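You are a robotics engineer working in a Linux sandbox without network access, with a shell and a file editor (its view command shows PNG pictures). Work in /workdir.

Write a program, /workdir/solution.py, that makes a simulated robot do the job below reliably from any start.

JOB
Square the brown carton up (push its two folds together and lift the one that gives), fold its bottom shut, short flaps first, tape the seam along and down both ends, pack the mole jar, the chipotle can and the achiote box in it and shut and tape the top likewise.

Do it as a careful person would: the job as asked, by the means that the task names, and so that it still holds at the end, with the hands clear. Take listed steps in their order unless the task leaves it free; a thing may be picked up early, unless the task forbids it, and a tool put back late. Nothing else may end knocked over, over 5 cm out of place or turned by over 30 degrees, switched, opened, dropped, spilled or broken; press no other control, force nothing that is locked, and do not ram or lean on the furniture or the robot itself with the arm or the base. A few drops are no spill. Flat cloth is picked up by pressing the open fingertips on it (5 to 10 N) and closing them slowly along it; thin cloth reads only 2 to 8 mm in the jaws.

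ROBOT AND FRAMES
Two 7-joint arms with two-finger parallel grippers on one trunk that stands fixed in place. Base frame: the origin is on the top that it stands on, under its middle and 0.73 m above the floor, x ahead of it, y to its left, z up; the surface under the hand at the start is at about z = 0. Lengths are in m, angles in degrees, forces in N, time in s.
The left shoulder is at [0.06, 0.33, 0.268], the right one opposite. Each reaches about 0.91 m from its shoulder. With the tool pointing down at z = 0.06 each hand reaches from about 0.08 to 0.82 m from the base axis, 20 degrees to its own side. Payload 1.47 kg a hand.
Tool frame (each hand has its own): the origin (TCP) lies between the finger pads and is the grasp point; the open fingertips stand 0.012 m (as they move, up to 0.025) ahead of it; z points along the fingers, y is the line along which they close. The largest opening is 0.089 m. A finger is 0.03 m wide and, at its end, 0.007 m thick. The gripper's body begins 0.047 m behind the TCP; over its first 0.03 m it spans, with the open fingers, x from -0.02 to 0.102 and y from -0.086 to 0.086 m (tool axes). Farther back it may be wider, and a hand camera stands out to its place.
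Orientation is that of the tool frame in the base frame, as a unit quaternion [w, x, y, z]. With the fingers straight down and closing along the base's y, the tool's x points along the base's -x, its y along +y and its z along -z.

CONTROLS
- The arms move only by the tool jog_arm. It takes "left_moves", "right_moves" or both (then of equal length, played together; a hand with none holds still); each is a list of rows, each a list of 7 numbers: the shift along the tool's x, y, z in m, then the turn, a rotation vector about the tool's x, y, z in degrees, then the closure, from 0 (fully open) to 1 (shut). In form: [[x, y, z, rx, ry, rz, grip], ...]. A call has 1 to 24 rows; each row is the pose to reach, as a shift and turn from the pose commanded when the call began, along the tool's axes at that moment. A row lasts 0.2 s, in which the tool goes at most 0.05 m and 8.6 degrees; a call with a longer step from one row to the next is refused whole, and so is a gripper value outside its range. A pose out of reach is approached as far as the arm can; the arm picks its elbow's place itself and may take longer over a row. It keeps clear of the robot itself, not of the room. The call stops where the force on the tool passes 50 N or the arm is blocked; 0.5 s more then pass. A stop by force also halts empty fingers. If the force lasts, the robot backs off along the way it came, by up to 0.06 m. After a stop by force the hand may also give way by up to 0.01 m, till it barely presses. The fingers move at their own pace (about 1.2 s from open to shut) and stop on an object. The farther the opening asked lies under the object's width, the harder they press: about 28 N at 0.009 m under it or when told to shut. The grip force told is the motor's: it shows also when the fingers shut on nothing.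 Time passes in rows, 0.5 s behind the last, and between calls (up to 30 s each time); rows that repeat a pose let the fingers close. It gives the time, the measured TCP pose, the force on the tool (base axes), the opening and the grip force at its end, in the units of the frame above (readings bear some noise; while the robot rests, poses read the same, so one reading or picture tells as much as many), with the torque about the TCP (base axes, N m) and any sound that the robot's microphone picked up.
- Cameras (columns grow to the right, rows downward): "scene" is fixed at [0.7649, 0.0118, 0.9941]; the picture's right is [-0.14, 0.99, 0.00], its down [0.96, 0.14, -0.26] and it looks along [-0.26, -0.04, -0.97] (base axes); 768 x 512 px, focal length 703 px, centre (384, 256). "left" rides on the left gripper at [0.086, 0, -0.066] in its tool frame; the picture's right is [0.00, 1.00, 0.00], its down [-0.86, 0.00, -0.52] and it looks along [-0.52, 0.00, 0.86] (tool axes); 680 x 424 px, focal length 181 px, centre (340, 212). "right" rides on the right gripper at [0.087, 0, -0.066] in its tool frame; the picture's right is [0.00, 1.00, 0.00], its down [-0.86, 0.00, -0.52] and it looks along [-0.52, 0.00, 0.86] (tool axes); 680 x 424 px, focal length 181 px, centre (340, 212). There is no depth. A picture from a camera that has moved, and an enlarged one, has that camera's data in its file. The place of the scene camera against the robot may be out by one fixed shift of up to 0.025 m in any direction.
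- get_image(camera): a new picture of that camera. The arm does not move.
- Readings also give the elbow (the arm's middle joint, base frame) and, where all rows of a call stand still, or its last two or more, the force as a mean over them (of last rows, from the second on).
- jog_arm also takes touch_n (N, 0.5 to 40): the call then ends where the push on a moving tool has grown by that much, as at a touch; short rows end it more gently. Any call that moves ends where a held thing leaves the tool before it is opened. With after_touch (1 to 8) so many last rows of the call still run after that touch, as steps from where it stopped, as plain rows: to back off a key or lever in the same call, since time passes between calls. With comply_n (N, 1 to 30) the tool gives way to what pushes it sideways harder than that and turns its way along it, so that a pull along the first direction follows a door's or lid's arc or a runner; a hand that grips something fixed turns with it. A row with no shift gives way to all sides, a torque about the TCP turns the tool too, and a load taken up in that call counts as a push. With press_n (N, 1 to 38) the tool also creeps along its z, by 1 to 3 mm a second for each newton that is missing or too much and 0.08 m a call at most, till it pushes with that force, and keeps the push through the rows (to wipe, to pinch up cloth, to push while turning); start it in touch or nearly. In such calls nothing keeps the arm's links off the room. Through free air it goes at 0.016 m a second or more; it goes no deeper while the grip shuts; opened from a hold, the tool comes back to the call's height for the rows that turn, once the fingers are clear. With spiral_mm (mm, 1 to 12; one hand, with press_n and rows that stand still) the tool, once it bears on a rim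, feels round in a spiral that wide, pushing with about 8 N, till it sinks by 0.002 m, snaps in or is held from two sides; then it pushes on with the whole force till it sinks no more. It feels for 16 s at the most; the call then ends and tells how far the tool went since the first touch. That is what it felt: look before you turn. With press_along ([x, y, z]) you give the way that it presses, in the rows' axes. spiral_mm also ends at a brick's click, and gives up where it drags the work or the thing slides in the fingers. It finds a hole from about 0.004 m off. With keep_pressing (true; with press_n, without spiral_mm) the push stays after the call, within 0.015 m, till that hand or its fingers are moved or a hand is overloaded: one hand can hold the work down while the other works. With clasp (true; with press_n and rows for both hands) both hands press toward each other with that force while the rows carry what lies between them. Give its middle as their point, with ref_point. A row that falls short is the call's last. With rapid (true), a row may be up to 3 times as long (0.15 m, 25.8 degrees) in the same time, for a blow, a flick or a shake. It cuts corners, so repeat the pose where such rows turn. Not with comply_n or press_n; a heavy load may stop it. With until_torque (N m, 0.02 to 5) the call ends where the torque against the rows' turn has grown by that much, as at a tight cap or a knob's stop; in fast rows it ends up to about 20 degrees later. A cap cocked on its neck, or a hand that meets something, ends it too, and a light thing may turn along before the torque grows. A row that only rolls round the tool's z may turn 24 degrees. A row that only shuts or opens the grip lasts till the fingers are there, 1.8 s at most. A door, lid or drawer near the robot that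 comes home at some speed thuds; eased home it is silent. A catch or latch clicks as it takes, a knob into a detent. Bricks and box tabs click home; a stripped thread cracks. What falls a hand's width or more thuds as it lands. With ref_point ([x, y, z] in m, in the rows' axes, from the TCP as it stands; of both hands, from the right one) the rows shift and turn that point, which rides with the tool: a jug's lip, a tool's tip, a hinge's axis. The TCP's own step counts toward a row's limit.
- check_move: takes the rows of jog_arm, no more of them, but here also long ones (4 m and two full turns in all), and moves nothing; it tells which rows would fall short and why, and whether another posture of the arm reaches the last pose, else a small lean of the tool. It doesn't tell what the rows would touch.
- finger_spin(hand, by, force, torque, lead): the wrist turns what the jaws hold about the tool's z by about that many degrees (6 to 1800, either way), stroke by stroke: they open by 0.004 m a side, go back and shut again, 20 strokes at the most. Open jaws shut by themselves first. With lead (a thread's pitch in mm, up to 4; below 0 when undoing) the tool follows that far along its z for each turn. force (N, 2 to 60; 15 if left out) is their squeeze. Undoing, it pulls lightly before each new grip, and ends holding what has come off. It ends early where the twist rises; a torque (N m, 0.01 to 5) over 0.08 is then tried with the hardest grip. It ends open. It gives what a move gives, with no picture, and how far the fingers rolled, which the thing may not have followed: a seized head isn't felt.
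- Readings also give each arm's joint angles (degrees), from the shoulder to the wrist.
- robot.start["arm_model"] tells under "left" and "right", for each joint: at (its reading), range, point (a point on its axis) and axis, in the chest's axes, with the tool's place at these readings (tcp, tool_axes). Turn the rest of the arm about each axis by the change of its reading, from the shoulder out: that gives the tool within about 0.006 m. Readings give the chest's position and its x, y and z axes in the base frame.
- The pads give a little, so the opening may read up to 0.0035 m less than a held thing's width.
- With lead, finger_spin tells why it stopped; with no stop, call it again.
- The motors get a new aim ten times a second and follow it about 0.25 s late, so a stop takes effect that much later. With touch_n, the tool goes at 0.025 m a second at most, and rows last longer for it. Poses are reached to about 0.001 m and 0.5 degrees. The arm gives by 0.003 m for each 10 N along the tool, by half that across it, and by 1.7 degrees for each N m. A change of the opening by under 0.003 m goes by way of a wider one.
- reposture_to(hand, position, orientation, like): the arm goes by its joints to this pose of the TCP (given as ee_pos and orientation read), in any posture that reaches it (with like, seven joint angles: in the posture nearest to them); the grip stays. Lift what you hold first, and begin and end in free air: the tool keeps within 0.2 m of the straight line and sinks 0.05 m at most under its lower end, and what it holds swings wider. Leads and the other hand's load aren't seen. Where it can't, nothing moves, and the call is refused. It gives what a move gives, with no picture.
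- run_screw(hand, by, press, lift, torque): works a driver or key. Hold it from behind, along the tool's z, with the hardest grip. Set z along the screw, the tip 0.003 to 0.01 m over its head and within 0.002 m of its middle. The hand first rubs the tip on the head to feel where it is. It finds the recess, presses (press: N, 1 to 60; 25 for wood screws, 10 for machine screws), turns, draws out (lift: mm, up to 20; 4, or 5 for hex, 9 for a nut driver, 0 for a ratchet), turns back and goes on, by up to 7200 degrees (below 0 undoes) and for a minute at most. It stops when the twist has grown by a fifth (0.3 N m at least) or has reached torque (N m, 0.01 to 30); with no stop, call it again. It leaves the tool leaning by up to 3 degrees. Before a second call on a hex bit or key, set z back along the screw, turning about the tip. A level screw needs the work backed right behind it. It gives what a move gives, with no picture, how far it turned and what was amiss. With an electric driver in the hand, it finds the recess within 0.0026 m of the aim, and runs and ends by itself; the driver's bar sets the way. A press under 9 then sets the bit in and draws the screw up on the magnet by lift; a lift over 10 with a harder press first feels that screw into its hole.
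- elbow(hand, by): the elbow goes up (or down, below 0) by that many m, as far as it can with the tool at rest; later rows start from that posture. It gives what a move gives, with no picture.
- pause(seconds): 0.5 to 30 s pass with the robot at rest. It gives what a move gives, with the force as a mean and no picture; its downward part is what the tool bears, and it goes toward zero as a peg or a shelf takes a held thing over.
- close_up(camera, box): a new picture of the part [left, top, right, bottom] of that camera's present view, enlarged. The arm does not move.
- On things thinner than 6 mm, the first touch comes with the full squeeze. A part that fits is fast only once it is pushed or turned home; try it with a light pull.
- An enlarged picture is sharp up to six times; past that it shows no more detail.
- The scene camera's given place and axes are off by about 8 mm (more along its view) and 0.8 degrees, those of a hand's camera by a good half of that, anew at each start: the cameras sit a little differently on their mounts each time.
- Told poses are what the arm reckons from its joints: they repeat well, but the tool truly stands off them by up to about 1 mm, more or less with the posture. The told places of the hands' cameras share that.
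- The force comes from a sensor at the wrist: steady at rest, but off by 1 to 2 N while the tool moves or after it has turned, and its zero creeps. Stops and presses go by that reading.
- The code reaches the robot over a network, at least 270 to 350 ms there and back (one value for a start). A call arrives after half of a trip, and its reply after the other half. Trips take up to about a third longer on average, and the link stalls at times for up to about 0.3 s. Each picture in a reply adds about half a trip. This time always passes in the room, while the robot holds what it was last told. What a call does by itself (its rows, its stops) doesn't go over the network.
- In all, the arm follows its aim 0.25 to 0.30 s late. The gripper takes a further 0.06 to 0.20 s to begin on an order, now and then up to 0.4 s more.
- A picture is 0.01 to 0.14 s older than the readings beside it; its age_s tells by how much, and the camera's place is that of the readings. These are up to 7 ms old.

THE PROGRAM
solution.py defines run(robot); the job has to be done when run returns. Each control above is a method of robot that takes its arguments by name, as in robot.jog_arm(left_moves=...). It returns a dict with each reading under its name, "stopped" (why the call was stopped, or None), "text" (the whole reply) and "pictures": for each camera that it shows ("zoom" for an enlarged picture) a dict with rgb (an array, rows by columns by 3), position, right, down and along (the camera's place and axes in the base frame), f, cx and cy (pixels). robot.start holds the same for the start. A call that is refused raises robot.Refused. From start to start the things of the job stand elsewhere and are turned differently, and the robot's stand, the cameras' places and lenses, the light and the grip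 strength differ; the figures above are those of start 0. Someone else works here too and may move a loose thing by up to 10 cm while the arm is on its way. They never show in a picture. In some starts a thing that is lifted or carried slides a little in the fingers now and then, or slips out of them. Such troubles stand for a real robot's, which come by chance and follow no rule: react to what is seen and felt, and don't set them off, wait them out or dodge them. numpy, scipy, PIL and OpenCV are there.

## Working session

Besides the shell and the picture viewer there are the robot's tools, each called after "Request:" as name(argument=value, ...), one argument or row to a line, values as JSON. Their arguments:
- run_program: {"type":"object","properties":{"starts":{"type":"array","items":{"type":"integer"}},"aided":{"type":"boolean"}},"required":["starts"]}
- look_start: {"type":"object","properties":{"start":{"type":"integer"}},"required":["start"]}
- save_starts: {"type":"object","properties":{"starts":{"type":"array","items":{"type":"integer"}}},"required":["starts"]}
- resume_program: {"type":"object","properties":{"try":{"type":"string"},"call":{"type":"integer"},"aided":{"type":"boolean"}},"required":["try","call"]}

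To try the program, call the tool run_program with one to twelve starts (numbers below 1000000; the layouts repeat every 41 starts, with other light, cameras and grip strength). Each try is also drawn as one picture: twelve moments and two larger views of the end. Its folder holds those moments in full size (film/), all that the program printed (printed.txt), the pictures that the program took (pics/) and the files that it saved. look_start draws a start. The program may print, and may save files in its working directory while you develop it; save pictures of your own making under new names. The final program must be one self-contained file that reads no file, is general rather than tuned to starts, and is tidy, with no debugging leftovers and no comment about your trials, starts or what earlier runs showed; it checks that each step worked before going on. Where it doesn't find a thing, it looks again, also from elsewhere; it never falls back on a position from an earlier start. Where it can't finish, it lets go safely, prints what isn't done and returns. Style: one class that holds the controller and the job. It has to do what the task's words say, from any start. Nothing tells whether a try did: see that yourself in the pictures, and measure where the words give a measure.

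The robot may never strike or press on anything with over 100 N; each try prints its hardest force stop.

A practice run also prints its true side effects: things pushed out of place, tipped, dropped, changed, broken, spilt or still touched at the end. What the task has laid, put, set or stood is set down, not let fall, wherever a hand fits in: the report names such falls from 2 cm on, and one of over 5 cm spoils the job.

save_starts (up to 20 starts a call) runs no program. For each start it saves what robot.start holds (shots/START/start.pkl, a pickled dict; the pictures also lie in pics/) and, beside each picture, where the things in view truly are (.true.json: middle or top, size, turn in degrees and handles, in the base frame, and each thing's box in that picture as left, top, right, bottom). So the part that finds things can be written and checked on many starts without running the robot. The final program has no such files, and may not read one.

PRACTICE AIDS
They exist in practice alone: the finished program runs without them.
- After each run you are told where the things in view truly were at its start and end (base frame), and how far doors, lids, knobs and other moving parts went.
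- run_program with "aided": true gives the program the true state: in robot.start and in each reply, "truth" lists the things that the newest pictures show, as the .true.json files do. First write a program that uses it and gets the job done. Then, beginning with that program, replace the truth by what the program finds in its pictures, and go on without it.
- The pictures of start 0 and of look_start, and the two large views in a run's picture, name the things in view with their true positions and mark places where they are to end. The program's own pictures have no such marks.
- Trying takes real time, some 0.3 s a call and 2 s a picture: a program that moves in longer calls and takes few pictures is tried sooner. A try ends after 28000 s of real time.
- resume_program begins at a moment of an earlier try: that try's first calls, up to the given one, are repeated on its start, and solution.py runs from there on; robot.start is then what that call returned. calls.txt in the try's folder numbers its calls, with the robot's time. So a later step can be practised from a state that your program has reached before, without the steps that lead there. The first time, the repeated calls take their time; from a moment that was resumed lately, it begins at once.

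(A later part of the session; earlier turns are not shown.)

Request:
run_program(
  starts=[2,3,4,5,6,7,8,9],
  aided=true,
)

```text
start 2: the program ran to its end; ended at 393 s after 154 calls; force stops 0; side effects: none; picture: runs/040_start2/film.png
truly, at the start (base frame, m): brown carton middle [0.541, -0.18, 0.002], turned 93.0 degrees; mole jar middle [0.406, 0.332, 0.038], turned 85.0 degrees; brown carton inside top [0.585, -0.178, 0.089], turned 93.0 degrees; chipotle can middle [0.498, 0.308, 0.027], turned 67.0 degrees; achiote box middle [0.589, 0.283, 0.019], turned 79.0 degrees; carton leaflet middle [0.239, -0.087, 0.133], turned 85.0 degrees; brown carton back top flap middle [0.439, -0.015, 0.012], turned to 0.0 degrees (shut 90.0, open 0.0); brown carton left top flap middle [0.453, -0.219, 0.009], turned to 0.0 degrees (shut 90.0, open 0.0); brown carton front top flap middle [0.447, -0.185, 0.002], turned to 0.0 degrees (shut 90.0, open 0.0); brown carton back wall middle [0.533, -0.01, 0.012], turned to 178.0 degrees (shut 90.0, open 0.0); aluminum tray middle [0.498, 0.308, 0.007], turned 75.0 degrees; brown carton left wall middle [0.543, -0.215, 0.009], turned to 2.0 degrees (shut 90.0, open 0.0); brown carton back bottom flap middle [0.626, -0.006, 0.012], turned to 0.0 degrees (shut 90.0, open 0.0); brown carton left bottom flap middle [0.632, -0.211, 0.009], turned to 0.0 degrees (shut 90.0, open 0.0); brown carton front bottom flap middle [0.635, -0.175, 0.002], turned to 0.0 degrees (shut 90.0, open 0.0)
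truly, at the end (base frame, m): brown carton middle [0.541, -0.18, 0.002], turned 93.0 degrees; mole jar middle [0.405, 0.333, 0.038], turned 85.0 degrees; brown carton inside top [0.585, -0.178, 0.089], turned 93.0 degrees; chipotle can middle [0.499, 0.308, 0.027], turned 63.0 degrees; achiote box middle [0.59, 0.283, 0.019], turned 79.0 degrees; red tape gun middle [0.551, -0.451, 0.029], turned 180.0 degrees; aluminum tray middle [0.498, 0.308, 0.007], turned 75.0 degrees; brown carton right bottom flap middle [0.621, 0.029, 0.005], turned to -0.0 degrees (shut 90.0, open 0.0); brown carton left bottom flap middle [0.632, -0.211, 0.009], turned to 0.0 degrees (shut 90.0, open 0.0); brown carton left wall middle [0.543, -0.215, 0.009], turned to 2.0 degrees (shut 90.0, open 0.0); brown carton right wall middle [0.531, 0.025, 0.005], turned to 2.0 degrees (shut 90.0, open 0.0); brown carton back bottom flap middle [0.626, -0.006, 0.012], turned to 0.0 degrees (shut 90.0, open 0.0); brown carton back wall middle [0.533, -0.01, 0.012], turned to 178.0 degrees (shut 90.0, open 0.0); brown carton left top flap middle [0.453, -0.219, 0.009], turned to 0.0 degrees (shut 90.0, open 0.0); brown carton front bottom flap middle [0.635, -0.175, 0.002], turned to 0.0 degrees (shut 90.0, open 0.0); brown carton back top flap middle [0.439, -0.015, 0.012], turned to 0.0 degrees (shut 90.0, open 0.0)
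truly, parts that move: brown carton back top flap turns from 90 (shut) to 0 (open) degrees: 0 at the start, 0 to 0 on the way, 0 at the end; brown carton left top flap turns from 90 (shut) to 0 (open) degrees: 0 at the start, 0 to 0 on the way, 0 at the end; brown carton front top flap turns from 90 (shut) to 0 (open) degrees: 0 at the start, 0 to 0 on the way, 0 at the end; brown carton back wall turns from 90 (shut) to 0 (open) degrees: 178 at the start, 178 to 178 on the way, 178 at the end; brown carton left wall turns from 90 (shut) to 0 (open) degrees: 2 at the start, 2 to 2 on the way, 2 at the end; brown carton back bottom flap turns from 90 (shut) to 0 (open) degrees: 0 at the start, 0 to 0 on the way, 0 at the end; brown carton left bottom flap turns from 90 (shut) to 0 (open) degrees: 0 at the start, 0 to 0 on the way, 0 at the end; brown carton front bottom flap turns from 90 (shut) to 0 (open) degrees: 0 at the start, 0 to 0 on the way, 0 at the end

start 3: the program ran to its end; ended at 366 s after 160 calls; force stops 1, the hardest at 71 N; side effects: none; picture: runs/040_start3/film.png
truly, at the start (base frame, m): mole jar middle [0.374, 0.324, 0.038], turned 89.0 degrees; brown carton inside top [0.536, -0.086, 0.089], turned 85.0 degrees; chipotle can middle [0.467, 0.306, 0.027], turned 71.0 degrees; achiote box middle [0.56, 0.287, 0.019], turned 83.0 degrees; brown carton left top flap middle [0.398, -0.11, 0.009], turned to 0.0 degrees (shut 90.0, open 0.0); brown carton left wall middle [0.488, -0.118, 0.009], turned to 2.0 degrees (shut 90.0, open 0.0); brown carton back top flap middle [0.412, 0.095, 0.012], turned to 0.0 degrees (shut 90.0, open 0.0); brown carton front top flap middle [0.398, -0.075, 0.002], turned to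 0.0 degrees (shut 90.0, open 0.0); aluminum tray middle [0.467, 0.306, 0.007], turned 79.0 degrees; brown carton back wall middle [0.506, 0.087, 0.012], turned to 178.0 degrees (shut 90.0, open 0.0); brown carton left bottom flap middle [0.578, -0.125, 0.009], turned to 0.0 degrees (shut 90.0, open 0.0); brown carton front bottom flap middle [0.585, -0.091, 0.002], turned to 0.0 degrees (shut 90.0, open 0.0); carton leaflet middle [0.197, -0.045, 0.133], turned 83.0 degrees; red tape gun middle [0.487, -0.376, 0.029], turned 176.0 degrees; brown carton back bottom flap middle [0.599, 0.079, 0.012], turned to 0.0 degrees (shut 90.0, open 0.0)
truly, at the end (base frame, m): brown carton middle [0.491, -0.083, 0.002], turned 85.0 degrees; mole jar middle [0.361, 0.306, 0.038], turned 80.0 degrees; brown carton inside top [0.536, -0.086, 0.089], turned 85.0 degrees; chipotle can middle [0.467, 0.307, 0.027], turned 70.0 degrees; achiote box middle [0.56, 0.287, 0.019], turned 83.0 degrees; red tape gun middle [0.485, -0.374, 0.029], turned 177.0 degrees; aluminum tray middle [0.467, 0.306, 0.007], turned 79.0 degrees; brown carton right wall middle [0.509, 0.122, 0.005], turned to 2.0 degrees (shut 90.0, open 0.0); brown carton right bottom flap middle [0.598, 0.114, 0.005], turned to -0.0 degrees (shut 90.0, open 0.0); brown carton back wall middle [0.506, 0.087, 0.012], turned to 178.0 degrees (shut 90.0, open 0.0); brown carton back bottom flap middle [0.599, 0.079, 0.012], turned to 0.0 degrees (shut 90.0, open 0.0); brown carton right top flap middle [0.419, 0.129, 0.005], turned to -0.0 degrees (shut 90.0, open 0.0); brown carton back top flap middle [0.412, 0.095, 0.012], turned to 0.0 degrees (shut 90.0, open 0.0); brown carton left bottom flap middle [0.578, -0.125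, 0.009], turned to 0.0 degrees (shut 90.0, open 0.0); brown carton left wall middle [0.488, -0.118, 0.009], turned to 2.0 degrees (shut 90.0, open 0.0); brown carton front bottom flap middle [0.585, -0.091, 0.002], turned to 0.0 degrees (shut 90.0, open 0.0)
truly, parts that move: brown carton left top flap turns from 90 (shut) to 0 (open) degrees: 0 at the start, 0 to 0 on the way, 0 at the end; brown carton left wall turns from 90 (shut) to 0 (open) degrees: 2 at the start, 2 to 2 on the way, 2 at the end; brown carton back top flap turns from 90 (shut) to 0 (open) degrees: 0 at the start, 0 to 0 on the way, 0 at the end; brown carton front top flap turns from 90 (shut) to 0 (open) degrees: 0 at the start, 0 to 0 on the way, 0 at the end; brown carton back wall turns from 90 (shut) to 0 (open) degrees: 178 at the start, 178 to 178 on the way, 178 at the end; brown carton left bottom flap turns from 90 (shut) to 0 (open) degrees: 0 at the start, 0 to 0 on the way, 0 at the end; brown carton front bottom flap turns from 90 (shut) to 0 (open) degrees: 0 at the start, 0 to 0 on the way, 0 at the end; brown carton back bottom flap turns from 90 (shut) to 0 (open) degrees: 0 at the start, 0 to 0 on the way, 0 at the end

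start 4: the program ran to its end; ended at 377 s after 163 calls; force stops 0; side effects: none; picture: runs/040_start4/film.png
truly, at the start (base frame, m): mole jar middle [0.583, 0.303, 0.038], turned -56.0 degrees; brown carton inside top [0.569, -0.19, 0.089], turned 65.0 degrees; chipotle can middle [0.496, 0.265, 0.027], turned -74.0 degrees; achiote box middle [0.409, 0.227, 0.019], turned -62.0 degrees; carton leaflet middle [0.254, -0.122, 0.133], turned 91.0 degrees; aluminum tray middle [0.496, 0.265, 0.007], turned -66.0 degrees; brown carton back top flap middle [0.515, 0.022, 0.012], turned to 0.0 degrees (shut 90.0, open 0.0); brown carton left top flap middle [0.432, -0.165, 0.009], turned to 0.0 degrees (shut 90.0, open 0.0); brown carton front top flap middle [0.443, -0.132, 0.002], turned to 0.0 degrees (shut 90.0, open 0.0); brown carton back wall middle [0.6, -0.017, 0.012], turned to 178.0 degrees (shut 90.0, open 0.0); brown carton left wall middle [0.513, -0.203, 0.009], turned to 2.0 degrees (shut 90.0, open 0.0); dial middle [0.41, 0.56, 0.218], turned to 0.0 degrees (shut 0.0, open 355.0); kitchen timer middle [0.41, 0.56, 0.187], turned 80.0 degrees; brown carton left bottom flap middle [0.595, -0.241, 0.009], turned to 0.0 degrees (shut 90.0, open 0.0); brown carton front bottom flap middle [0.613, -0.211, 0.002], turned to 0.0 degrees (shut 90.0, open 0.0); brown carton back bottom flap middle [0.685, -0.057, 0.012], turned to 0.0 degrees (shut 90.0, open 0.0)
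truly, at the end (base frame, m): brown carton middle [0.528, -0.171, 0.002], turned 65.0 degrees; mole jar middle [0.582, 0.302, 0.038], turned -56.0 degrees; brown carton inside top [0.569, -0.19, 0.089], turned 65.0 degrees; chipotle can middle [0.498, 0.264, 0.027], turned -73.0 degrees; achiote box middle [0.41, 0.226, 0.019], turned -62.0 degrees; red tape gun middle [0.552, -0.459, 0.029], turned -165.0 degrees; aluminum tray middle [0.496, 0.265, 0.007], turned -66.0 degrees; brown carton left bottom flap middle [0.595, -0.241, 0.009], turned to 0.0 degrees (shut 90.0, open 0.0); brown carton front bottom flap middle [0.613, -0.211, 0.002], turned to 0.0 degrees (shut 90.0, open 0.0); brown carton left wall middle [0.513, -0.203, 0.009], turned to 2.0 degrees (shut 90.0, open 0.0); brown carton back top flap middle [0.515, 0.022, 0.012], turned to 0.0 degrees (shut 90.0, open 0.0); kitchen timer middle [0.41, 0.56, 0.187], turned 80.0 degrees; dial middle [0.41, 0.56, 0.218], turned to 0.0 degrees (shut 0.0, open 355.0); brown carton left top flap middle [0.432, -0.165, 0.009], turned to 0.0 degrees (shut 90.0, open 0.0); brown carton front top flap middle [0.443, -0.132, 0.002], turned to 0.0 degrees (shut 90.0, open 0.0); brown carton back wall middle [0.6, -0.017, 0.012], turned to 178.0 degrees (shut 90.0, open 0.0)
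truly, parts that move: brown carton back top flap turns from 90 (shut) to 0 (open) degrees: 0 at the start, 0 to 0 on the way, 0 at the end; brown carton left top flap turns from 90 (shut) to 0 (open) degrees: 0 at the start, 0 to 0 on the way, 0 at the end; brown carton front top flap turns from 90 (shut) to 0 (open) degrees: 0 at the start, 0 to 0 on the way, 0 at the end; brown carton back wall turns from 90 (shut) to 0 (open) degrees: 178 at the start, 178 to 178 on the way, 178 at the end; brown carton left wall turns from 90 (shut) to 0 (open) degrees: 2 at the start, 2 to 2 on the way, 2 at the end; dial turns from 0 (shut) to 355 (open) degrees: 0 at the start, 0 to 0 on the way, 0 at the end; brown carton left bottom flap turns from 90 (shut) to 0 (open) degrees: 0 at the start, 0 to 0 on the way, 0 at the end; brown carton front bottom flap turns from 90 (shut) to 0 (open) degrees: 0 at the start, 0 to 0 on the way, 0 at the end

start 5: the program crashed; ended at 12 s after 6 calls; force stops 0; side effects: none; picture: runs/040_start5/film.png
truly, at the start (base frame, m): mole jar middle [0.44, 0.268, 0.038], turned 99.0 degrees; brown carton inside top [0.602, -0.104, 0.089], turned 93.0 degrees; chipotle can middle [0.535, 0.266, 0.027], turned 81.0 degrees; achiote box middle [0.63, 0.263, 0.019], turned 93.0 degrees; dial middle [0.41, 0.61, 0.218], turned to 0.0 degrees (shut 0.0, open 355.0); kitchen timer middle [0.41, 0.61, 0.187], turned 80.0 degrees; white plate middle [0.385, 0.85, 0.18], turned 90.0 degrees; kitchen scale tare button middle [0.232, 0.681, 0.189], slid to -0.0 (shut 0.0, open 0.002); carton leaflet middle [0.237, -0.04, 0.133], turned 83.0 degrees; kitchen scale middle [0.15, 0.62, 0.179], turned 94.0 degrees; brown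 carton left top flap middle [0.47, -0.147, 0.009], turned to 0.0 degrees (shut 90.0, open 0.0); brown carton front top flap middle [0.464, -0.112, 0.002], turned to -0.0 degrees (shut 90.0, open 0.0); brown carton back top flap middle [0.454, 0.057, 0.012], turned to 0.0 degrees (shut 90.0, open 0.0); brown carton left wall middle [0.56, -0.142, 0.009], turned to 2.0 degrees (shut 90.0, open 0.0); left drawer middle [0.58, 0.795, 0.024], slid to 0.0 (shut 0.0, open 0.38); brown carton right top flap middle [0.456, 0.093, 0.005], turned to -0.0 degrees (shut 90.0, open 0.0)
truly, at the end (base frame, m): brown carton middle [0.558, -0.107, 0.002], turned 93.0 degrees; mole jar middle [0.44, 0.268, 0.038], turned 99.0 degrees; brown carton inside top [0.602, -0.104, 0.089], turned 93.0 degrees; chipotle can middle [0.535, 0.266, 0.027], turned 81.0 degrees; achiote box middle [0.63, 0.263, 0.019], turned 93.0 degrees; red tape gun middle [0.584, -0.405, 0.029], turned 158.0 degrees; brown carton back wall middle [0.548, 0.063, 0.012], turned to 178.0 degrees (shut 90.0, open 0.0); brown carton back top flap middle [0.454, 0.057, 0.012], turned to 0.0 degrees (shut 90.0, open 0.0); aluminum tray middle [0.535, 0.266, 0.007], turned 89.0 degrees; brown carton back bottom flap middle [0.641, 0.068, 0.012], turned to 0.0 degrees (shut 90.0, open 0.0); brown carton left top flap middle [0.47, -0.147, 0.009], turned to 0.0 degrees (shut 90.0, open 0.0); brown carton left wall middle [0.56, -0.142, 0.009], turned to 2.0 degrees (shut 90.0, open 0.0); brown carton front top flap middle [0.464, -0.112, 0.002], turned to -0.0 degrees (shut 90.0, open 0.0); brown carton left bottom flap middle [0.65, -0.137, 0.009], turned to 0.0 degrees (shut 90.0, open 0.0); brown carton front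 bottom flap middle [0.651, -0.101, 0.002], turned to -0.0 degrees (shut 90.0, open 0.0); carton leaflet middle [0.237, -0.04, 0.133], turned 83.0 degrees
truly, parts that move: dial turns from 0 (shut) to 355 (open) degrees: 0 at the start, 0 to 0 on the way, 0 at the end; kitchen scale tare button slides from 0 (shut) to 2 (open) mm: -0 at the start, -0 to -0 on the way, -0 at the end; brown carton left top flap turns from 90 (shut) to 0 (open) degrees: 0 at the start, 0 to 0 on the way, 0 at the end; brown carton front top flap turns from 90 (shut) to 0 (open) degrees: -0 at the start, -0 to -0 on the way, -0 at the end; brown carton back top flap turns from 90 (shut) to 0 (open) degrees: 0 at the start, 0 to 0 on the way, 0 at the end; brown carton left wall turns from 90 (shut) to 0 (open) degrees: 2 at the start, 2 to 2 on the way, 2 at the end; left drawer slides from 0 (shut) to 380 (open) mm: 0 at the start, 0 to 0 on the way, 0 at the end; brown carton right top flap turns from 90 (shut) to 0 (open) degrees: -0 at the start, -0 to -0 on the way, -0 at the end
Traceback (most recent call last):
  File "solution.py", line 1494, in run
    s = Dev(robot); s.survey()
                    ~~~~~~~~^^
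  File "solution.py", line 882, in survey
    raise Trouble(f"the {name} is not to be seen")
<run_path>.Trouble: the achiote box is not to be seen

start 6: the program ran to its end; ended at 377 s after 168 calls; force stops 0; side effects: chipotle tin was dropped, not set down; chipotle can was let fall 19 cm into its place; picture: runs/040_start6/film.png
truly, at the start (base frame, m): mole jar middle [0.629, 0.315, 0.038], turned -51.0 degrees; brown carton inside top [0.693, -0.157, 0.089], turned 107.0 degrees; chipotle can middle [0.546, 0.269, 0.027], turned -69.0 degrees; achiote box middle [0.463, 0.223, 0.019], turned -57.0 degrees; brown carton front top flap middle [0.561, -0.197, 0.002], turned to 0.0 degrees (shut 90.0, open 0.0); carton leaflet middle [0.238, -0.019, 0.133], turned 89.0 degrees; brown carton back top flap middle [0.511, -0.034, 0.012], turned to 0.0 degrees (shut 90.0, open 0.0); brown carton left top flap middle [0.574, -0.229, 0.009], turned to 0.0 degrees (shut 90.0, open 0.0); brown carton back wall middle [0.601, -0.007, 0.012], turned to 178.0 degrees (shut 90.0, open 0.0); brown carton left wall middle [0.661, -0.203, 0.009], turned to 2.0 degrees (shut 90.0, open 0.0); red tape gun middle [0.614, -0.431, 0.029], turned 174.0 degrees; aluminum tray middle [0.546, 0.269, 0.007], turned -61.0 degrees; brown carton left bottom flap middle [0.747, -0.177, 0.009], turned to 0.0 degrees (shut 90.0, open 0.0); brown carton front bottom flap middle [0.74, -0.142, 0.002], turned to 0.0 degrees (shut 90.0, open 0.0); brown carton back bottom flap middle [0.69, 0.02, 0.012], turned to 0.0 degrees (shut 90.0, open 0.0); dial middle [0.46, 0.56, 0.218], turned to 0.0 degrees (shut 0.0, open 355.0)
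truly, at the end (base frame, m): brown carton middle [0.65, -0.17, 0.006], turned 107.0 degrees; mole jar middle [0.629, 0.315, 0.038], turned -52.0 degrees; brown carton inside top [0.692, -0.154, 0.093], turned 107.0 degrees; chipotle can middle [0.596, 0.108, 0.031], turned -66.0 degrees; achiote box middle [0.463, 0.224, 0.019], turned -58.0 degrees; red tape gun middle [0.611, -0.44, 0.029], turned 175.0 degrees; aluminum tray middle [0.546, 0.269, 0.007], turned -61.0 degrees; brown carton left top flap middle [0.574, -0.229, 0.014], turned to 0.4 degrees (shut 90.0, open 0.0); brown carton left wall middle [0.66, -0.203, 0.014], turned to 2.0 degrees (shut 90.0, open 0.0); brown carton front top flap middle [0.561, -0.197, 0.006], turned to -0.1 degrees (shut 90.0, open 0.0); brown carton left bottom flap middle [0.746, -0.177, 0.014], turned to 0.4 degrees (shut 90.0, open 0.0); kitchen timer middle [0.46, 0.56, 0.187], turned 80.0 degrees; brown carton back top flap middle [0.511, -0.034, 0.01], turned to 0.2 degrees (shut 90.0, open 0.0); brown carton front bottom flap middle [0.74, -0.142, 0.006], turned to -0.0 degrees (shut 90.0, open 0.0); brown carton back wall middle [0.601, -0.007, 0.01], turned to 178.0 degrees (shut 90.0, open 0.0); carton leaflet middle [0.238, -0.019, 0.133], turned 89.0 degrees
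truly, parts that move: brown carton front top flap turns from 90 (shut) to 0 (open) degrees: 0 at the start, -0.1 to 0 on the way, -0.1 at the end; brown carton back top flap turns from 90 (shut) to 0 (open) degrees: 0 at the start, 0 to 0.2 on the way, 0.2 at the end; brown carton left top flap turns from 90 (shut) to 0 (open) degrees: 0 at the start, 0 to 0.4 on the way, 0.4 at the end; brown carton back wall turns from 90 (shut) to 0 (open) degrees: 178 at the start, 178 to 178 on the way, 178 at the end; brown carton left wall turns from 90 (shut) to 0 (open) degrees: 2 at the start, 2 to 2 on the way, 2 at the end; brown carton left bottom flap turns from 90 (shut) to 0 (open) degrees: 0 at the start, 0 to 0.4 on the way, 0.4 at the end; brown carton front bottom flap turns from 90 (shut) to 0 (open) degrees: 0 at the start, 0 to 0 on the way, -0 at the end; brown carton back bottom flap turns from 90 (shut) to 0 (open) degrees: 0 at the start, 0 to 0.2 on the way, 0.2 at the end
T 50 the left arm would hit something
T 130 the chipotle can does not stay in its place

start 7: the program ran to its end; ended at 349 s after 148 calls; force stops 0; side effects: chipotle tin was dropped, not set down; chipotle can was let fall 20 cm into its place; picture: runs/040_start7/film.png
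truly, at the start (base frame, m): mole jar middle [0.688, 0.274, 0.038], turned -79.0 degrees; brown carton inside top [0.619, -0.206, 0.089], turned 101.0 degrees; chipotle can middle [0.593, 0.272, 0.027], turned -97.0 degrees; achiote box middle [0.498, 0.271, 0.019], turned -85.0 degrees; carton leaflet middle [0.287, -0.138, 0.133], turned 90.0 degrees; brown carton back top flap middle [0.452, -0.065, 0.012], turned to 0.0 degrees (shut 90.0, open 0.0); brown carton front top flap middle [0.483, -0.232, 0.002], turned to 0.0 degrees (shut 90.0, open 0.0); brown carton left top flap middle [0.494, -0.266, 0.009], turned to 0.0 degrees (shut 90.0, open 0.0); brown carton back wall middle [0.544, -0.047, 0.012], turned to 178.0 degrees (shut 90.0, open 0.0); brown carton left wall middle [0.582, -0.249, 0.009], turned to 2.0 degrees (shut 90.0, open 0.0); aluminum tray middle [0.593, 0.272, 0.007], turned -89.0 degrees; brown carton back bottom flap middle [0.637, -0.03, 0.012], turned to 0.0 degrees (shut 90.0, open 0.0)
truly, at the end (base frame, m): brown carton middle [0.575, -0.215, 0.006], turned 100.0 degrees; mole jar middle [0.692, 0.273, 0.038], turned -81.0 degrees; brown carton inside top [0.618, -0.204, 0.093], turned 100.0 degrees; chipotle can middle [0.543, 0.014, 0.033], turned -117.0 degrees; achiote box middle [0.502, 0.27, 0.019], turned -84.0 degrees; red tape gun middle [0.615, -0.494, 0.029], turned 160.0 degrees; aluminum tray middle [0.593, 0.272, 0.007], turned -89.0 degrees; kitchen timer middle [0.46, 0.56, 0.187], turned 80.0 degrees; dial middle [0.46, 0.56, 0.218], turned to 0.0 degrees (shut 0.0, open 355.0); brown carton left wall middle [0.581, -0.249, 0.014], turned to 2.0 degrees (shut 90.0, open 0.0); brown carton left bottom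 flap middle [0.67, -0.233, 0.014], turned to 0.4 degrees (shut 90.0, open 0.0); brown carton left top flap middle [0.493, -0.265, 0.014], turned to 0.3 degrees (shut 90.0, open 0.0); brown carton front bottom flap middle [0.667, -0.198, 0.006], turned to -0.0 degrees (shut 90.0, open 0.0); brown carton front top flap middle [0.483, -0.232, 0.006], turned to 0.0 degrees (shut 90.0, open 0.0); brown carton back wall middle [0.544, -0.047, 0.01], turned to 178.0 degrees (shut 90.0, open 0.0); brown carton back bottom flap middle [0.637, -0.031, 0.01], turned to 0.3 degrees (shut 90.0, open 0.0)
truly, parts that move: brown carton back top flap turns from 90 (shut) to 0 (open) degrees: 0 at the start, 0 to 0.3 on the way, 0.3 at the end; brown carton front top flap turns from 90 (shut) to 0 (open) degrees: 0 at the start, 0 to 0 on the way, 0 at the end; brown carton left top flap turns from 90 (shut) to 0 (open) degrees: 0 at the start, 0 to 0.3 on the way, 0.3 at the end; brown carton back wall turns from 90 (shut) to 0 (open) degrees: 178 at the start, 178 to 178 on the way, 178 at the end; brown carton left wall turns from 90 (shut) to 0 (open) degrees: 2 at the start, 2 to 2 on the way, 2 at the end; brown carton back bottom flap turns from 90 (shut) to 0 (open) degrees: 0 at the start, 0 to 0.3 on the way, 0.3 at the end; brown carton left bottom flap turns from 90 (shut) to 0 (open) degrees: 0 at the start, 0 to 0.4 on the way, 0.4 at the end; brown carton front bottom flap turns from 90 (shut) to 0 (open) degrees: 0 at the start, 0 to 0 on the way, -0 at the end
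T 106 the left arm has no room to work

start 8: the program ran to its end; ended at 377 s after 158 calls; force stops 0; side effects: none; picture: runs/040_start8/film.png
truly, at the start (base frame, m): mole jar middle [0.373, 0.339, 0.038], turned 105.0 degrees; brown carton inside top [0.613, -0.049, 0.089], turned 96.0 degrees; chipotle can middle [0.468, 0.348, 0.027], turned 87.0 degrees; achiote box middle [0.562, 0.357, 0.019], turned 99.0 degrees; carton leaflet middle [0.274, -0.092, 0.133], turned 84.0 degrees; brown carton left top flap middle [0.483, -0.098, 0.009], turned to 0.0 degrees (shut 90.0, open 0.0); brown carton front top flap middle [0.475, -0.064, 0.002], turned to 0.0 degrees (shut 90.0, open 0.0); brown carton left wall middle [0.572, -0.088, 0.009], turned to 2.0 degrees (shut 90.0, open 0.0); brown carton right top flap middle [0.456, 0.14, 0.005], turned to -0.0 degrees (shut 90.0, open 0.0); brown carton back top flap middle [0.456, 0.105, 0.012], turned to 0.0 degrees (shut 90.0, open 0.0); aluminum tray middle [0.468, 0.348, 0.007], turned 95.0 degrees; brown carton right wall middle [0.546, 0.15, 0.005], turned to 2.0 degrees (shut 90.0, open 0.0); brown carton back wall middle [0.55, 0.115, 0.012], turned to 178.0 degrees (shut 90.0, open 0.0); brown carton left bottom flap middle [0.662, -0.079, 0.009], turned to 0.0 degrees (shut 90.0, open 0.0); brown carton front bottom flap middle [0.662, -0.043, 0.002], turned to 0.0 degrees (shut 90.0, open 0.0); brown carton right bottom flap middle [0.635, 0.16, 0.005], turned to -0.0 degrees (shut 90.0, open 0.0)
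truly, at the end (base frame, m): brown carton middle [0.568, -0.054, 0.002], turned 96.0 degrees; mole jar middle [0.372, 0.337, 0.038], turned 104.0 degrees; brown carton inside top [0.613, -0.049, 0.089], turned 96.0 degrees; chipotle can middle [0.467, 0.349, 0.027], turned 86.0 degrees; achiote box middle [0.562, 0.357, 0.019], turned 100.0 degrees; red tape gun middle [0.555, -0.455, 0.029], turned 161.0 degrees; aluminum tray middle [0.468, 0.348, 0.007], turned 95.0 degrees; brown carton right wall middle [0.546, 0.15, 0.005], turned to 2.0 degrees (shut 90.0, open 0.0); brown carton right bottom flap middle [0.635, 0.16, 0.005], turned to -0.0 degrees (shut 90.0, open 0.0); brown carton back wall middle [0.55, 0.115, 0.012], turned to 178.0 degrees (shut 90.0, open 0.0); brown carton back bottom flap middle [0.643, 0.126, 0.012], turned to 0.0 degrees (shut 90.0, open 0.0); brown carton right top flap middle [0.456, 0.14, 0.005], turned to -0.0 degrees (shut 90.0, open 0.0); brown carton back top flap middle [0.456, 0.105, 0.012], turned to 0.0 degrees (shut 90.0, open 0.0); brown carton left wall middle [0.572, -0.088, 0.009], turned to 2.0 degrees (shut 90.0, open 0.0); brown carton front bottom flap middle [0.662, -0.043, 0.002], turned to 0.0 degrees (shut 90.0, open 0.0); brown carton left top flap middle [0.483, -0.098, 0.009], turned to 0.0 degrees (shut 90.0, open 0.0)
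truly, parts that move: brown carton left top flap turns from 90 (shut) to 0 (open) degrees: 0 at the start, 0 to 0 on the way, 0 at the end; brown carton front top flap turns from 90 (shut) to 0 (open) degrees: 0 at the start, 0 to 0 on the way, 0 at the end; brown carton left wall turns from 90 (shut) to 0 (open) degrees: 2 at the start, 2 to 2 on the way, 2 at the end; brown carton right top flap turns from 90 (shut) to 0 (open) degrees: -0 at the start, -0 to -0 on the way, -0 at the end; brown carton back top flap turns from 90 (shut) to 0 (open) degrees: 0 at the start, 0 to 0 on the way, 0 at the end; brown carton right wall turns from 90 (shut) to 0 (open) degrees: 2 at the start, 2 to 2 on the way, 2 at the end; brown carton back wall turns from 90 (shut) to 0 (open) degrees: 178 at the start, 178 to 178 on the way, 178 at the end; brown carton left bottom flap turns from 90 (shut) to 0 (open) degrees: 0 at the start, 0 to 0 on the way, 0 at the end

start 9: the program ran to its end; ended at 311 s after 147 calls; force stops 0; side effects: chipotle tin was dropped, not set down; chipotle can was let fall 20 cm into its place; picture: runs/040_start9/film.png
truly, at the start (base frame, m): mole jar middle [0.426, 0.257, 0.038], turned 85.0 degrees; brown carton inside top [0.603, -0.244, 0.089], turned 86.0 degrees; chipotle can middle [0.518, 0.232, 0.027], turned 67.0 degrees; achiote box middle [0.61, 0.207, 0.019], turned 79.0 degrees; carton leaflet middle [0.22, -0.125, 0.133], turned 90.0 degrees; brown carton back top flap middle [0.476, -0.066, 0.012], turned to 0.0 degrees (shut 90.0, open 0.0); brown carton front top flap middle [0.464, -0.235, 0.002], turned to 0.0 degrees (shut 90.0, open 0.0); brown carton left top flap middle [0.466,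 -0.27, 0.009], turned to 0.0 degrees (shut 90.0, open 0.0); aluminum tray middle [0.518, 0.232, 0.007], turned 75.0 degrees; brown carton back wall middle [0.569, -0.072, 0.012], turned to 178.0 degrees (shut 90.0, open 0.0); brown carton left wall middle [0.556, -0.276, 0.009], turned to 2.0 degrees (shut 90.0, open 0.0)
truly, at the end (base frame, m): brown carton middle [0.558, -0.242, 0.006], turned 86.0 degrees; mole jar middle [0.426, 0.255, 0.038], turned 83.0 degrees; brown carton inside top [0.603, -0.241, 0.093], turned 86.0 degrees; chipotle can middle [0.554, -0.024, 0.033], turned 60.0 degrees; achiote box middle [0.609, 0.207, 0.019], turned 78.0 degrees; red tape gun middle [0.534, -0.447, 0.029], turned 177.0 degrees; aluminum tray middle [0.518, 0.232, 0.007], turned 75.0 degrees; brown carton left wall middle [0.556, -0.276, 0.014], turned to 2.0 degrees (shut 90.0, open 0.0); brown carton left bottom flap middle [0.646, -0.282, 0.014], turned to 0.4 degrees (shut 90.0, open 0.0); brown carton left top flap middle [0.466, -0.27, 0.014], turned to 0.3 degrees (shut 90.0, open 0.0); brown carton front bottom flap middle [0.652, -0.248, 0.006], turned to -0.1 degrees (shut 90.0, open 0.0); brown carton front top flap middle [0.464, -0.235, 0.006], turned to 0.1 degrees (shut 90.0, open 0.0); brown carton right wall middle [0.572, -0.037, 0.002], turned to 2.0 degrees (shut 90.0, open 0.0); brown carton right bottom flap middle [0.661, -0.043, 0.002], turned to 0.1 degrees (shut 90.0, open 0.0); brown carton right top flap middle [0.482, -0.031, 0.002], turned to 0.1 degrees (shut 90.0, open 0.0); brown carton back wall middle [0.569, -0.072, 0.01], turned to 178.0 degrees (shut 90.0, open 0.0)
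truly, parts that move: brown carton back top flap turns from 90 (shut) to 0 (open) degrees: 0 at the start, 0 to 0.2 on the way, 0.2 at the end; brown carton front top flap turns from 90 (shut) to 0 (open) degrees: 0 at the start, 0 to 0.1 on the way, 0.1 at the end; brown carton left top flap turns from 90 (shut) to 0 (open) degrees: 0 at the start, 0 to 0.3 on the way, 0.3 at the end; brown carton back wall turns from 90 (shut) to 0 (open) degrees: 178 at the start, 178 to 178 on the way, 178 at the end; brown carton left wall turns from 90 (shut) to 0 (open) degrees: 2 at the start, 2 to 2 on the way, 2 at the end; brown carton left bottom flap turns from 90 (shut) to 0 (open) degrees: 0 at the start, 0 to 0.4 on the way, 0.4 at the end; brown carton front bottom flap turns from 90 (shut) to 0 (open) degrees: 0 at the start, -0.1 to 0 on the way, -0.1 at the end; brown carton back bottom flap turns from 90 (shut) to 0 (open) degrees: 0 at the start, 0 to 0.2 on the way, 0.2 at the end
T 74 the tape gun has not come up
T 112 the chipotle can is not to be seen as it should be
T 142 the tape gun has not come up
```

```bash
cd /workdir; python3 dev/inhand.py runs/040*; for s in 2 3 4 5 6 7 8 9; do echo "-- $s"; grep -h "halt\|astray\|stopped" runs/040_start$s/out.txt | cut -c1-110; done; grep -h "see" runs/040_start5/out.txt
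```

```text
runs/040_start2 9 holds: slide gun call 22 +26s [-0.  1.  4.]; slide gun call 84 +25s [-1. -1.  4.]; slide can call 115 +20s [ 2. -0.  7.]
runs/040_start3 9 holds: slide box call 67 +8s [ 0. -1.  4.]; slide gun call 87 +24s [-1.  0.  4.]; moved jar call 106 by [-0.008 -0.022  0.   ] hand 0.07 off
runs/040_start4 9 holds: 
runs/040_start5 0 holds: 
runs/040_start6 9 holds: SLIP jar call 48 +2s hand [0.554 0.269 0.147] -> [0.63  0.315 0.038]
runs/040_start7 8 holds: slide jar call 37 +13s [2. 1. 7.]; slide jar call 39 +21s [ 2. -0.  5.]; slide box call 64 +18s [-0. -0.  4.]
runs/040_start8 9 holds: 
runs/040_start9 8 holds: slide gun call 20 +23s [-4. -1.  1.]; slide gun call 22 +27s [-1.  0. 11.]; slide gun call 25 +32s [  1.  -0. -11.]; SLIP gun call 142 +2s hand [ 0.576 -0.429  0.116] -> [ 0.534 -0.447  0.029]
-- 2
-- 3
halt in row 7 (left hand): the held thing left the tool; the commanded pose is now the measured o
halt in row 9 (left hand): the force on the tool passed its limit at 71 N (the readings are from 
-- 4
-- 5
-- 6
astray left [ 0.013 -0.041  0.002] [ 21.1  58.5   6.4  21.5   1.8 115.8  25.4] 
astray left [0.001 0.    0.026] [ 21.1  58.6   6.6  20.8   1.7 116.4  25.5] 
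-- 7
astray left [-0.002  0.    -0.011] [   4.5   33.     2.3  104.8  -19.4   27.8 -137.4] 
astray left [ 0.003 -0.001  0.011] [   1.8   25.     5.9  103.4  -16.    37.8 -141.8] 
astray left [0.005 0.008 0.001] [ 32.9  56.5   6.1  24.6  -6.7 115.8  -5.3] 
-- 8
-- 9
astray left [ 0.001 -0.013 -0.001] [ 29.8  58.3   7.3  21.9   3.6 113.9  35.6] 
halt in row 1 (right hand): the held thing left the tool; the commanded pose is now the measured 
halt in row 7 (right hand): the held thing left the tool; the commanded pose is now the measured 
 see carton 0.558 -0.024 92 q0.90 
 see leaflet 0.333 -0.054 -8 q0.30 
 see carton 0.552 -0.017 93 q0.96 err -1 5 -0.7
 see carton 0.553 -0.022 93 q-2.50 err -0 -0 -0.1
 see leaflet 0.336 -0.052 -8 q0.27 
 see gun 0.676 -0.427 157 q0.85 err 1 -4 -0.8
 see box 0.425 0.282 136 q0.14 err -205 19 43.2
```

```bash
cd /workdir && cat > /tmp/t.py <<'E'
import sys; sys.path.insert(0,'/workdir/dev')
from lib import *
def show(run,a,b,h,name):
    L=readlog('runs/'+run); print(run)
    for k in range(a,b):
        c,kw,r=L[k]
        if h+'_ee_pos' not in r: continue
        print(k,c[:4],len(kw.get(h+'_moves',[])),r['time'],np.round(r[h+'_ee_pos'],3),r[h+'_gripper_width'],r[h+'_gripper_force'],r[h+'_wrist_force'],r.get('heard'),[(t['centre'],t['yaw']) for t in r.get('truth',[]) if name in t['name']],(r['stopped'] or '')[8:50])
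show('040_start3',101,107,'left','jar')
show('040_start9',13,27,'right','gun')
show('040_start9',72,75,'right','gun')
show('039_start2',570,573,'right','gun')
E
python3 /tmp/t.py
```

```text
040_start3
101 jog_ 7 231.1 [0.367 0.325 0.152] 0.0 11.8 [0.1, -0.2, 0.0] None [([0.372, 0.327, 0.038], 80.0)] in row 7 (left hand): the held thing left 
102 jog_ 18 235.8 [0.488 0.119 0.262] 0.0 23.0 [0.3, 0.1, 0.2] None [([0.372, 0.327, 0.038], 80.0)] 
103 jog_ 18 240.2 [0.487 0.119 0.263] 0.0 22.3 [0.0, -0.2, 0.2] None [([0.372, 0.327, 0.038], 80.0)] 
104 jog_ 18 244.7 [0.368 0.324 0.152] 0.0 22.7 [0.2, -0.1, 0.2] None [([0.372, 0.327, 0.038], 80.0)] 
105 jog_ 10 247.2 [0.374 0.327 0.099] 0.0 22.8 [-1.0, 0.4, 3.8] None [([0.369, 0.328, 0.038], 80.0)] in row 9 (left hand): the force on the too
106 jog_ 1 249.3 [0.374 0.327 0.099] 0.0715 0.1 [0.1, 0.0, 0.1] None [([0.361, 0.306, 0.038], 80.0)] 
040_start9
13 jog_ 1 29.4 [ 0.557 -0.449  0.037] 0.022 20.7 [1.2, -0.1, -0.6] None [([0.511, -0.467, 0.029], -179.0)] 
14 jog_ 7 31.7 [ 0.558 -0.449  0.117] 0.022 21.1 [0.0, 0.0, -4.8] None [([0.511, -0.466, 0.108], -179.0)] 
15 repo 0 34.4 [ 0.739 -0.196  0.548] 0.022 21.0 [-0.2, 0.0, -5.3] None [([0.738, -0.196, 0.498], 126.0)] 
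16 repo 0 37.4 [ 0.636 -0.371  0.413] 0.022 21.0 [0.2, -0.6, -4.6] None [([0.647, -0.378, 0.364], 110.0)] 
17 jog_ 1 38.5 [ 0.635 -0.372  0.413] 0.022 20.8 [-0.2, -0.8, -4.8] None [([0.647, -0.379, 0.364], 108.0)] 
18 jog_ 17 42.8 [ 0.626 -0.346  0.376] 0.022 20.6 [0.3, -1.3, -4.2] None [([0.638, -0.353, 0.327], 106.0)] 
19 jog_ 17 47.2 [ 0.577 -0.21   0.387] 0.022 20.8 [0.2, -1.0, -4.4] None [([0.589, -0.216, 0.335], 101.0)] 
20 jog_ 16 52.0 [ 0.558 -0.161  0.504] 0.022 20.4 [0.0, -0.9, -4.3] None [([0.57, -0.167, 0.451], 101.0)] 
21 repo 0 54.3 [ 0.651 -0.333  0.295] 0.022 20.9 [0.0, -0.6, -4.3] None [([0.623, -0.352, 0.253], -178.0)] 
22 repo 0 56.2 [ 0.558 -0.448  0.116] 0.022 20.6 [0.1, 0.1, -4.4] None [([0.506, -0.466, 0.096], -179.0)] 
23 jog_ 1 57.4 [ 0.558 -0.45   0.118] 0.022 20.8 [0.2, -0.2, -4.3] None [([0.506, -0.468, 0.096], -179.0)] 
24 jog_ 3 58.9 [ 0.557 -0.45   0.064] 0.022 20.8 [0.2, -0.5, -0.8] None [([0.505, -0.468, 0.048], -179.0)] 
25 jog_ 7 61.2 [ 0.557 -0.45   0.038] 0.022 20.5 [-0.9, 1.0, 0.2] None [([0.506, -0.467, 0.03], -179.0)] 
26 jog_ 1 63.3 [ 0.557 -0.45   0.038] 0.0578 0.1 [0.1, 0.1, -0.3] None [([0.506, -0.467, 0.029], -180.0)] 
040_start9
72 jog_ 11 173.1 [ 0.553 -0.45   0.037] 0.0578 0.1 [-0.1, -0.2, 0.3] None [([0.506, -0.467, 0.029], -180.0)] 
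73 jog_ 1 174.7 [ 0.553 -0.45   0.038] 0.022 20.5 [-0.8, 0.7, 1.0] None [([0.506, -0.468, 0.029], -179.0)] 
74 jog_ 7 177.1 [ 0.555 -0.45   0.12 ] 0.0262 1.0 [1.0, 0.9, 0.6] None [([0.526, -0.448, 0.034], -179.0)] 
039_start2
570 jog_ 1 1086.9 [ 0.597 -0.435  0.037] 0.022 23.6 [0.1, 0.4, 0.0] None [([0.549, -0.453, 0.029], -180.0)] 
571 jog_ 7 1089.2 [ 0.598 -0.436  0.116] 0.022 23.8 [0.0, -0.2, -4.4] None [([0.549, -0.454, 0.109], -180.0)] 
572 repo 0 1091.8 [ 0.737 -0.39   0.23 ] 0.0 19.0 [-1.6, -0.6, -0.3] None [([0.586, -0.408, 0.029], -157.0)] (right hand): the held thing left the tool
```

```bash
cd /workdir && cat dev/lk.py dev/relook.py dev/refind.py | head -70; ls runs/040_start5; python3 dev/lk.py 040_start5 6:scene 6:left
```

```text
"""lk.py RUN N:cam[:l,t,r,b] ... -> /tmp/m.png"""
import sys,pickle,cv2,numpy as np
ims=[]
for a in sys.argv[2:]:
    n,c,*b=a.split(':'); im=np.array(pickle.load(open(f'/workdir/runs/{sys.argv[1]}/look_{n}.pkl','rb'))[6][c]['rgb'])[...,::-1]
    if b: l,t,r,bt=map(int,b[0].split(',')); im=im[t:bt,l:r]
    ims.append(cv2.resize(im,(int(340*im.shape[1]/im.shape[0]),340),interpolation=cv2.INTER_AREA if im.shape[0]>340 else cv2.INTER_CUBIC))
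cv2.imwrite('/tmp/m.png',np.hstack(ims))
"""relook.py RUN N [form]: redo the vision of a saved look"""
import sys,glob,json; sys.path.insert(0,'/workdir/dev')
from why import *
from lib import loadpic
def getlook(ns,run,n):
    cams,pose,form,balls,names,T=pickle.load(open(f'/workdir/runs/{run}/look_{n}.pkl','rb'))[:6]
    pics=pickle.load(open(f'/workdir/runs/{run}/look_{n}.pkl','rb'))[6]
    return [ns['View'](pics[c],cams[c],*balls) for c in names],pose,form,T,pics
def overlay(ns,views,pics,shape,poses,colour='brown',w=640):
    import cv2
    out=[]
    for v,p in zip(views,pics.values()):
        im=np.array(p['rgb'])[...,::-1].copy(); m=np.uint8(127+127*v.colour(colour))[...,None].repeat(3,2)
        for pose,col in zip(poses,((0,255,0),(0,0,255))):
            for prisms,_,_ in shape:
                for pr in prisms.reshape(-1,*prisms.shape[-3:]):
                    px=v.project(ns['placed'](pr,pose).reshape(-1,3))[0].clip(-5000,5000)
                    for x in (im,m): cv2.polylines(x,[cv2.convexHull(np.int32(px))],True,col,1)
        out.append(np.hstack([cv2.resize(x,(w,int(w*x.shape[0]/x.shape[1])),interpolation=cv2.INTER_AREA) for x in (im,m)]))
    cv2.imwrite('/tmp/m.png',np.vstack(out))
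import sys; sys.path.insert(0,'/workdir/dev')
from relook import *
import time
ns,d=dry.make(27)
run=sys.argv[1]
for n in [int(a) for a in sys.argv[3:]] or sorted(int(f.split('_')[-1][:-4]) for f in glob.glob(f'/workdir/runs/{run}/look*')):
    views,d.pose,d.form,T,pics=getlook(ns,run,n); name=sys.argv[2]; t=time.process_time()
    d.report=lambda name,pose,q: print(n,d.form,pose,round(q,2),T.get('inside',{}).get('top'),T.get('inside',{}).get('yaw'),'cpu %.1f'%(time.process_time()-t))
    was=d.pose[name]; d.spy_near(views,name,.12)
overlay(ns,views,pics,ns['SHAPES'][d.form if name=='carton' else name],[d.pose[name],was],ns['SHAPES'][d.form if name=='carton' else name][0][1],w=500)
calls.txt
film
film.png
log.pkl
look_6.pkl
out.txt
pics
printed.txt
solution.py
```

View /tmp/m.png

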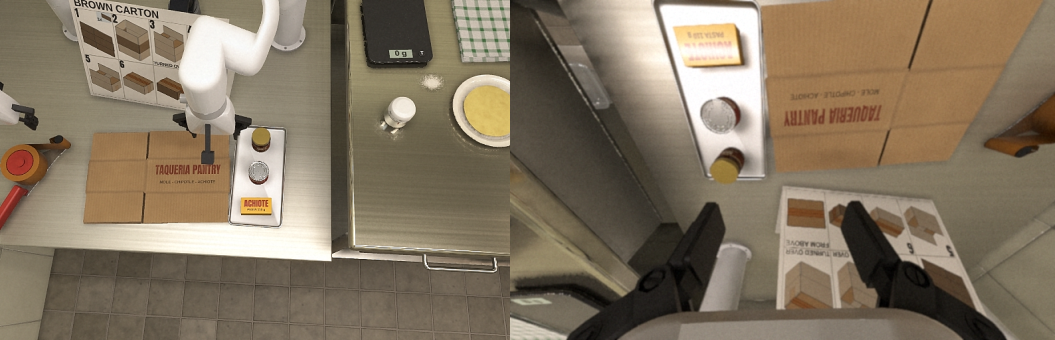

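```bash
cd /workdir
cat > /tmp/t.py <<'E'
import sys; sys.path.insert(0,'/workdir/dev')
from relook import *
import cv2
ns,d=dry.make(27); tiles=[]
for run in sorted(glob.glob('/workdir/runs/039*')+glob.glob('/workdir/runs/040*')):
    run=run.split('/')[-1]; N=sorted(int(f.split('_')[-1][:-4]) for f in glob.glob(f'/workdir/runs/{run}/look*')); done=set()
    for n in N:
        D=pickle.load(open(f'/workdir/runs/{run}/look_{n}.pkl','rb')); T=D[5]
        if 'achiote box' not in T: continue
        b=T['achiote box']; inside=b['centre'][1]<.12
        if inside in done: continue
        if inside and b['centre'][2]>.03: continue
        done.add(inside); views,pose,form,T,pics=getlook(ns,run,n); P=ns['vec'](*b['centre'][:2],b['yaw'])
        for v,(c,p) in zip(views,pics.items()):
            if c=='right': continue
            a=v.sample(ns['placed'](ns['mesh']((-.038,.04,.003),(-.018,.02,.003),.034),P)); ring=np.vstack([ns['mesh']((s-.004,s+.005,.004),(-.018,.02,.003),.02) for s in (-.068,.068)]); o=v.sample(ns['placed'](ring,P))
            if np.isfinite(a).mean()<.5: continue
            print(run[4:],n,c[0],'in' if inside else '',np.nanpercentile(a,[25,50,75],0).T.round(2).tolist(),np.nanmedian(o,0).round(2))
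E
python3 /tmp/t.py 2>/dev/null | tr -d ','
```

```text
start1 6 s  [[0.03 0.06 0.28] [0.51 0.76 1.01] [-0.26 0.11 0.27]] [-0.2  -0.26 -0.02]
start1 397 s in [[-0.0 0.0 0.04] [0.03 0.05 0.15] [-0.7 -0.68 -0.43]] [-0.    0.01 -0.55]
start1 397 l in [[-0.04 0.01 0.12] [-0.11 -0.04 0.08] [-0.16 0.03 0.2]] [-0.03 -0.04 -0.46]
start2 6 s  [[-0.15 -0.1 0.04] [-0.27 -0.19 0.58] [-0.31 0.16 0.2]] [-0.18 -0.27  0.2 ]
start2 6 l  [[-0.04 0.03 0.17] [-0.07 0.02 0.14] [0.05 0.33 0.4]] [-0.2  -0.35  0.58]
start2 386 s in [[0.1 0.13 0.34] [0.65 0.79 0.94] [-0.58 -0.28 -0.16]] [ 0.01  0.05 -0.73]
start2 386 l in [[-0.03 0.01 0.07] [-0.2 -0.05 0.15] [-0.17 -0.01 0.15]] [-0.01 -0.02 -0.68]
start27 385 s in [[0.07 0.11 0.32] [0.46 0.62 0.73] [-0.43 -0.16 -0.03]] [-0.01 -0.04 -0.55]
start27 385 l in [[0.0 0.03 0.11] [-0.08 0.06 0.18] [0.04 0.17 0.24]] [-0.01 -0.05 -0.4 ]
start3 6 s  [[0.03 0.05 0.2] [0.36 0.74 0.88] [-0.38 0.14 0.32]] [-0.21 -0.33  0.43]
start3 6 l  [[0.02 0.05 0.28] [0.31 0.4 0.51] [-0.13 0.19 0.34]] [-0.19 -0.31  0.52]
start2 6 s  [[-0.15 -0.1 0.04] [-0.27 -0.2 0.58] [-0.31 0.16 0.2]] [-0.18 -0.27  0.2 ]
start2 6 l  [[-0.04 0.03 0.17] [-0.07 0.03 0.15] [0.05 0.33 0.4]] [-0.2  -0.35  0.57]
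start3 6 s  [[0.03 0.05 0.2] [0.36 0.73 0.88] [-0.38 0.14 0.32]] [-0.21 -0.33  0.43]
start3 6 l  [[0.02 0.05 0.28] [0.3 0.4 0.51] [-0.13 0.18 0.34]] [-0.19 -0.3   0.53]
start4 6 l  [[0.06 0.11 0.24] [0.71 0.86 1.04] [-0.17 0.08 0.2]] [-0.18 -0.25 -0.02]
start5 6 s  [[0.01 0.05 0.25] [0.18 0.34 0.4] [-0.06 0.2 0.36]] [-0.21 -0.33  0.49]
start5 6 l  [[-0.19 -0.14 -0.1] [-0.31 -0.18 -0.07] [0.51 0.58 0.64]] [-0.22 -0.35  0.41]
start6 6 s  [[-0.17 0.06 0.27] [-0.28 0.57 0.87] [-0.38 0.06 0.19]] [-0.19 -0.23  0.04]
start6 6 l  [[0.06 0.09 0.26] [0.77 0.98 1.17] [-0.24 0.06 0.16]] [-0.18 -0.27 -0.01]
start7 6 s  [[-0.03 0.07 0.2] [0.04 0.7 0.9] [-0.41 -0.06 0.18]] [-0.19 -0.3   0.17]
start7 6 l  [[0.05 0.08 0.29] [0.82 1.0 1.15] [-0.14 0.17 0.29]] [-0.18 -0.26  0.04]
start8 6 s  [[-0.08 0.06 0.08] [-0.08 0.84 0.94] [-0.55 -0.43 -0.1]] [-0.16 -0.23  0.05]
start8 6 l  [[0.05 0.08 0.29] [0.79 0.95 1.09] [-0.07 0.23 0.39]] [-0.18 -0.29  0.34]
start9 6 s  [[-0.19 0.02 0.04] [-0.31 0.33 0.46] [0.02 0.3 0.42]] [-0.2  -0.3   0.59]
start9 6 l  [[-0.11 -0.02 0.04] [-0.24 -0.15 0.02] [0.41 0.55 0.76]] [-0.2  -0.36  0.87]
```

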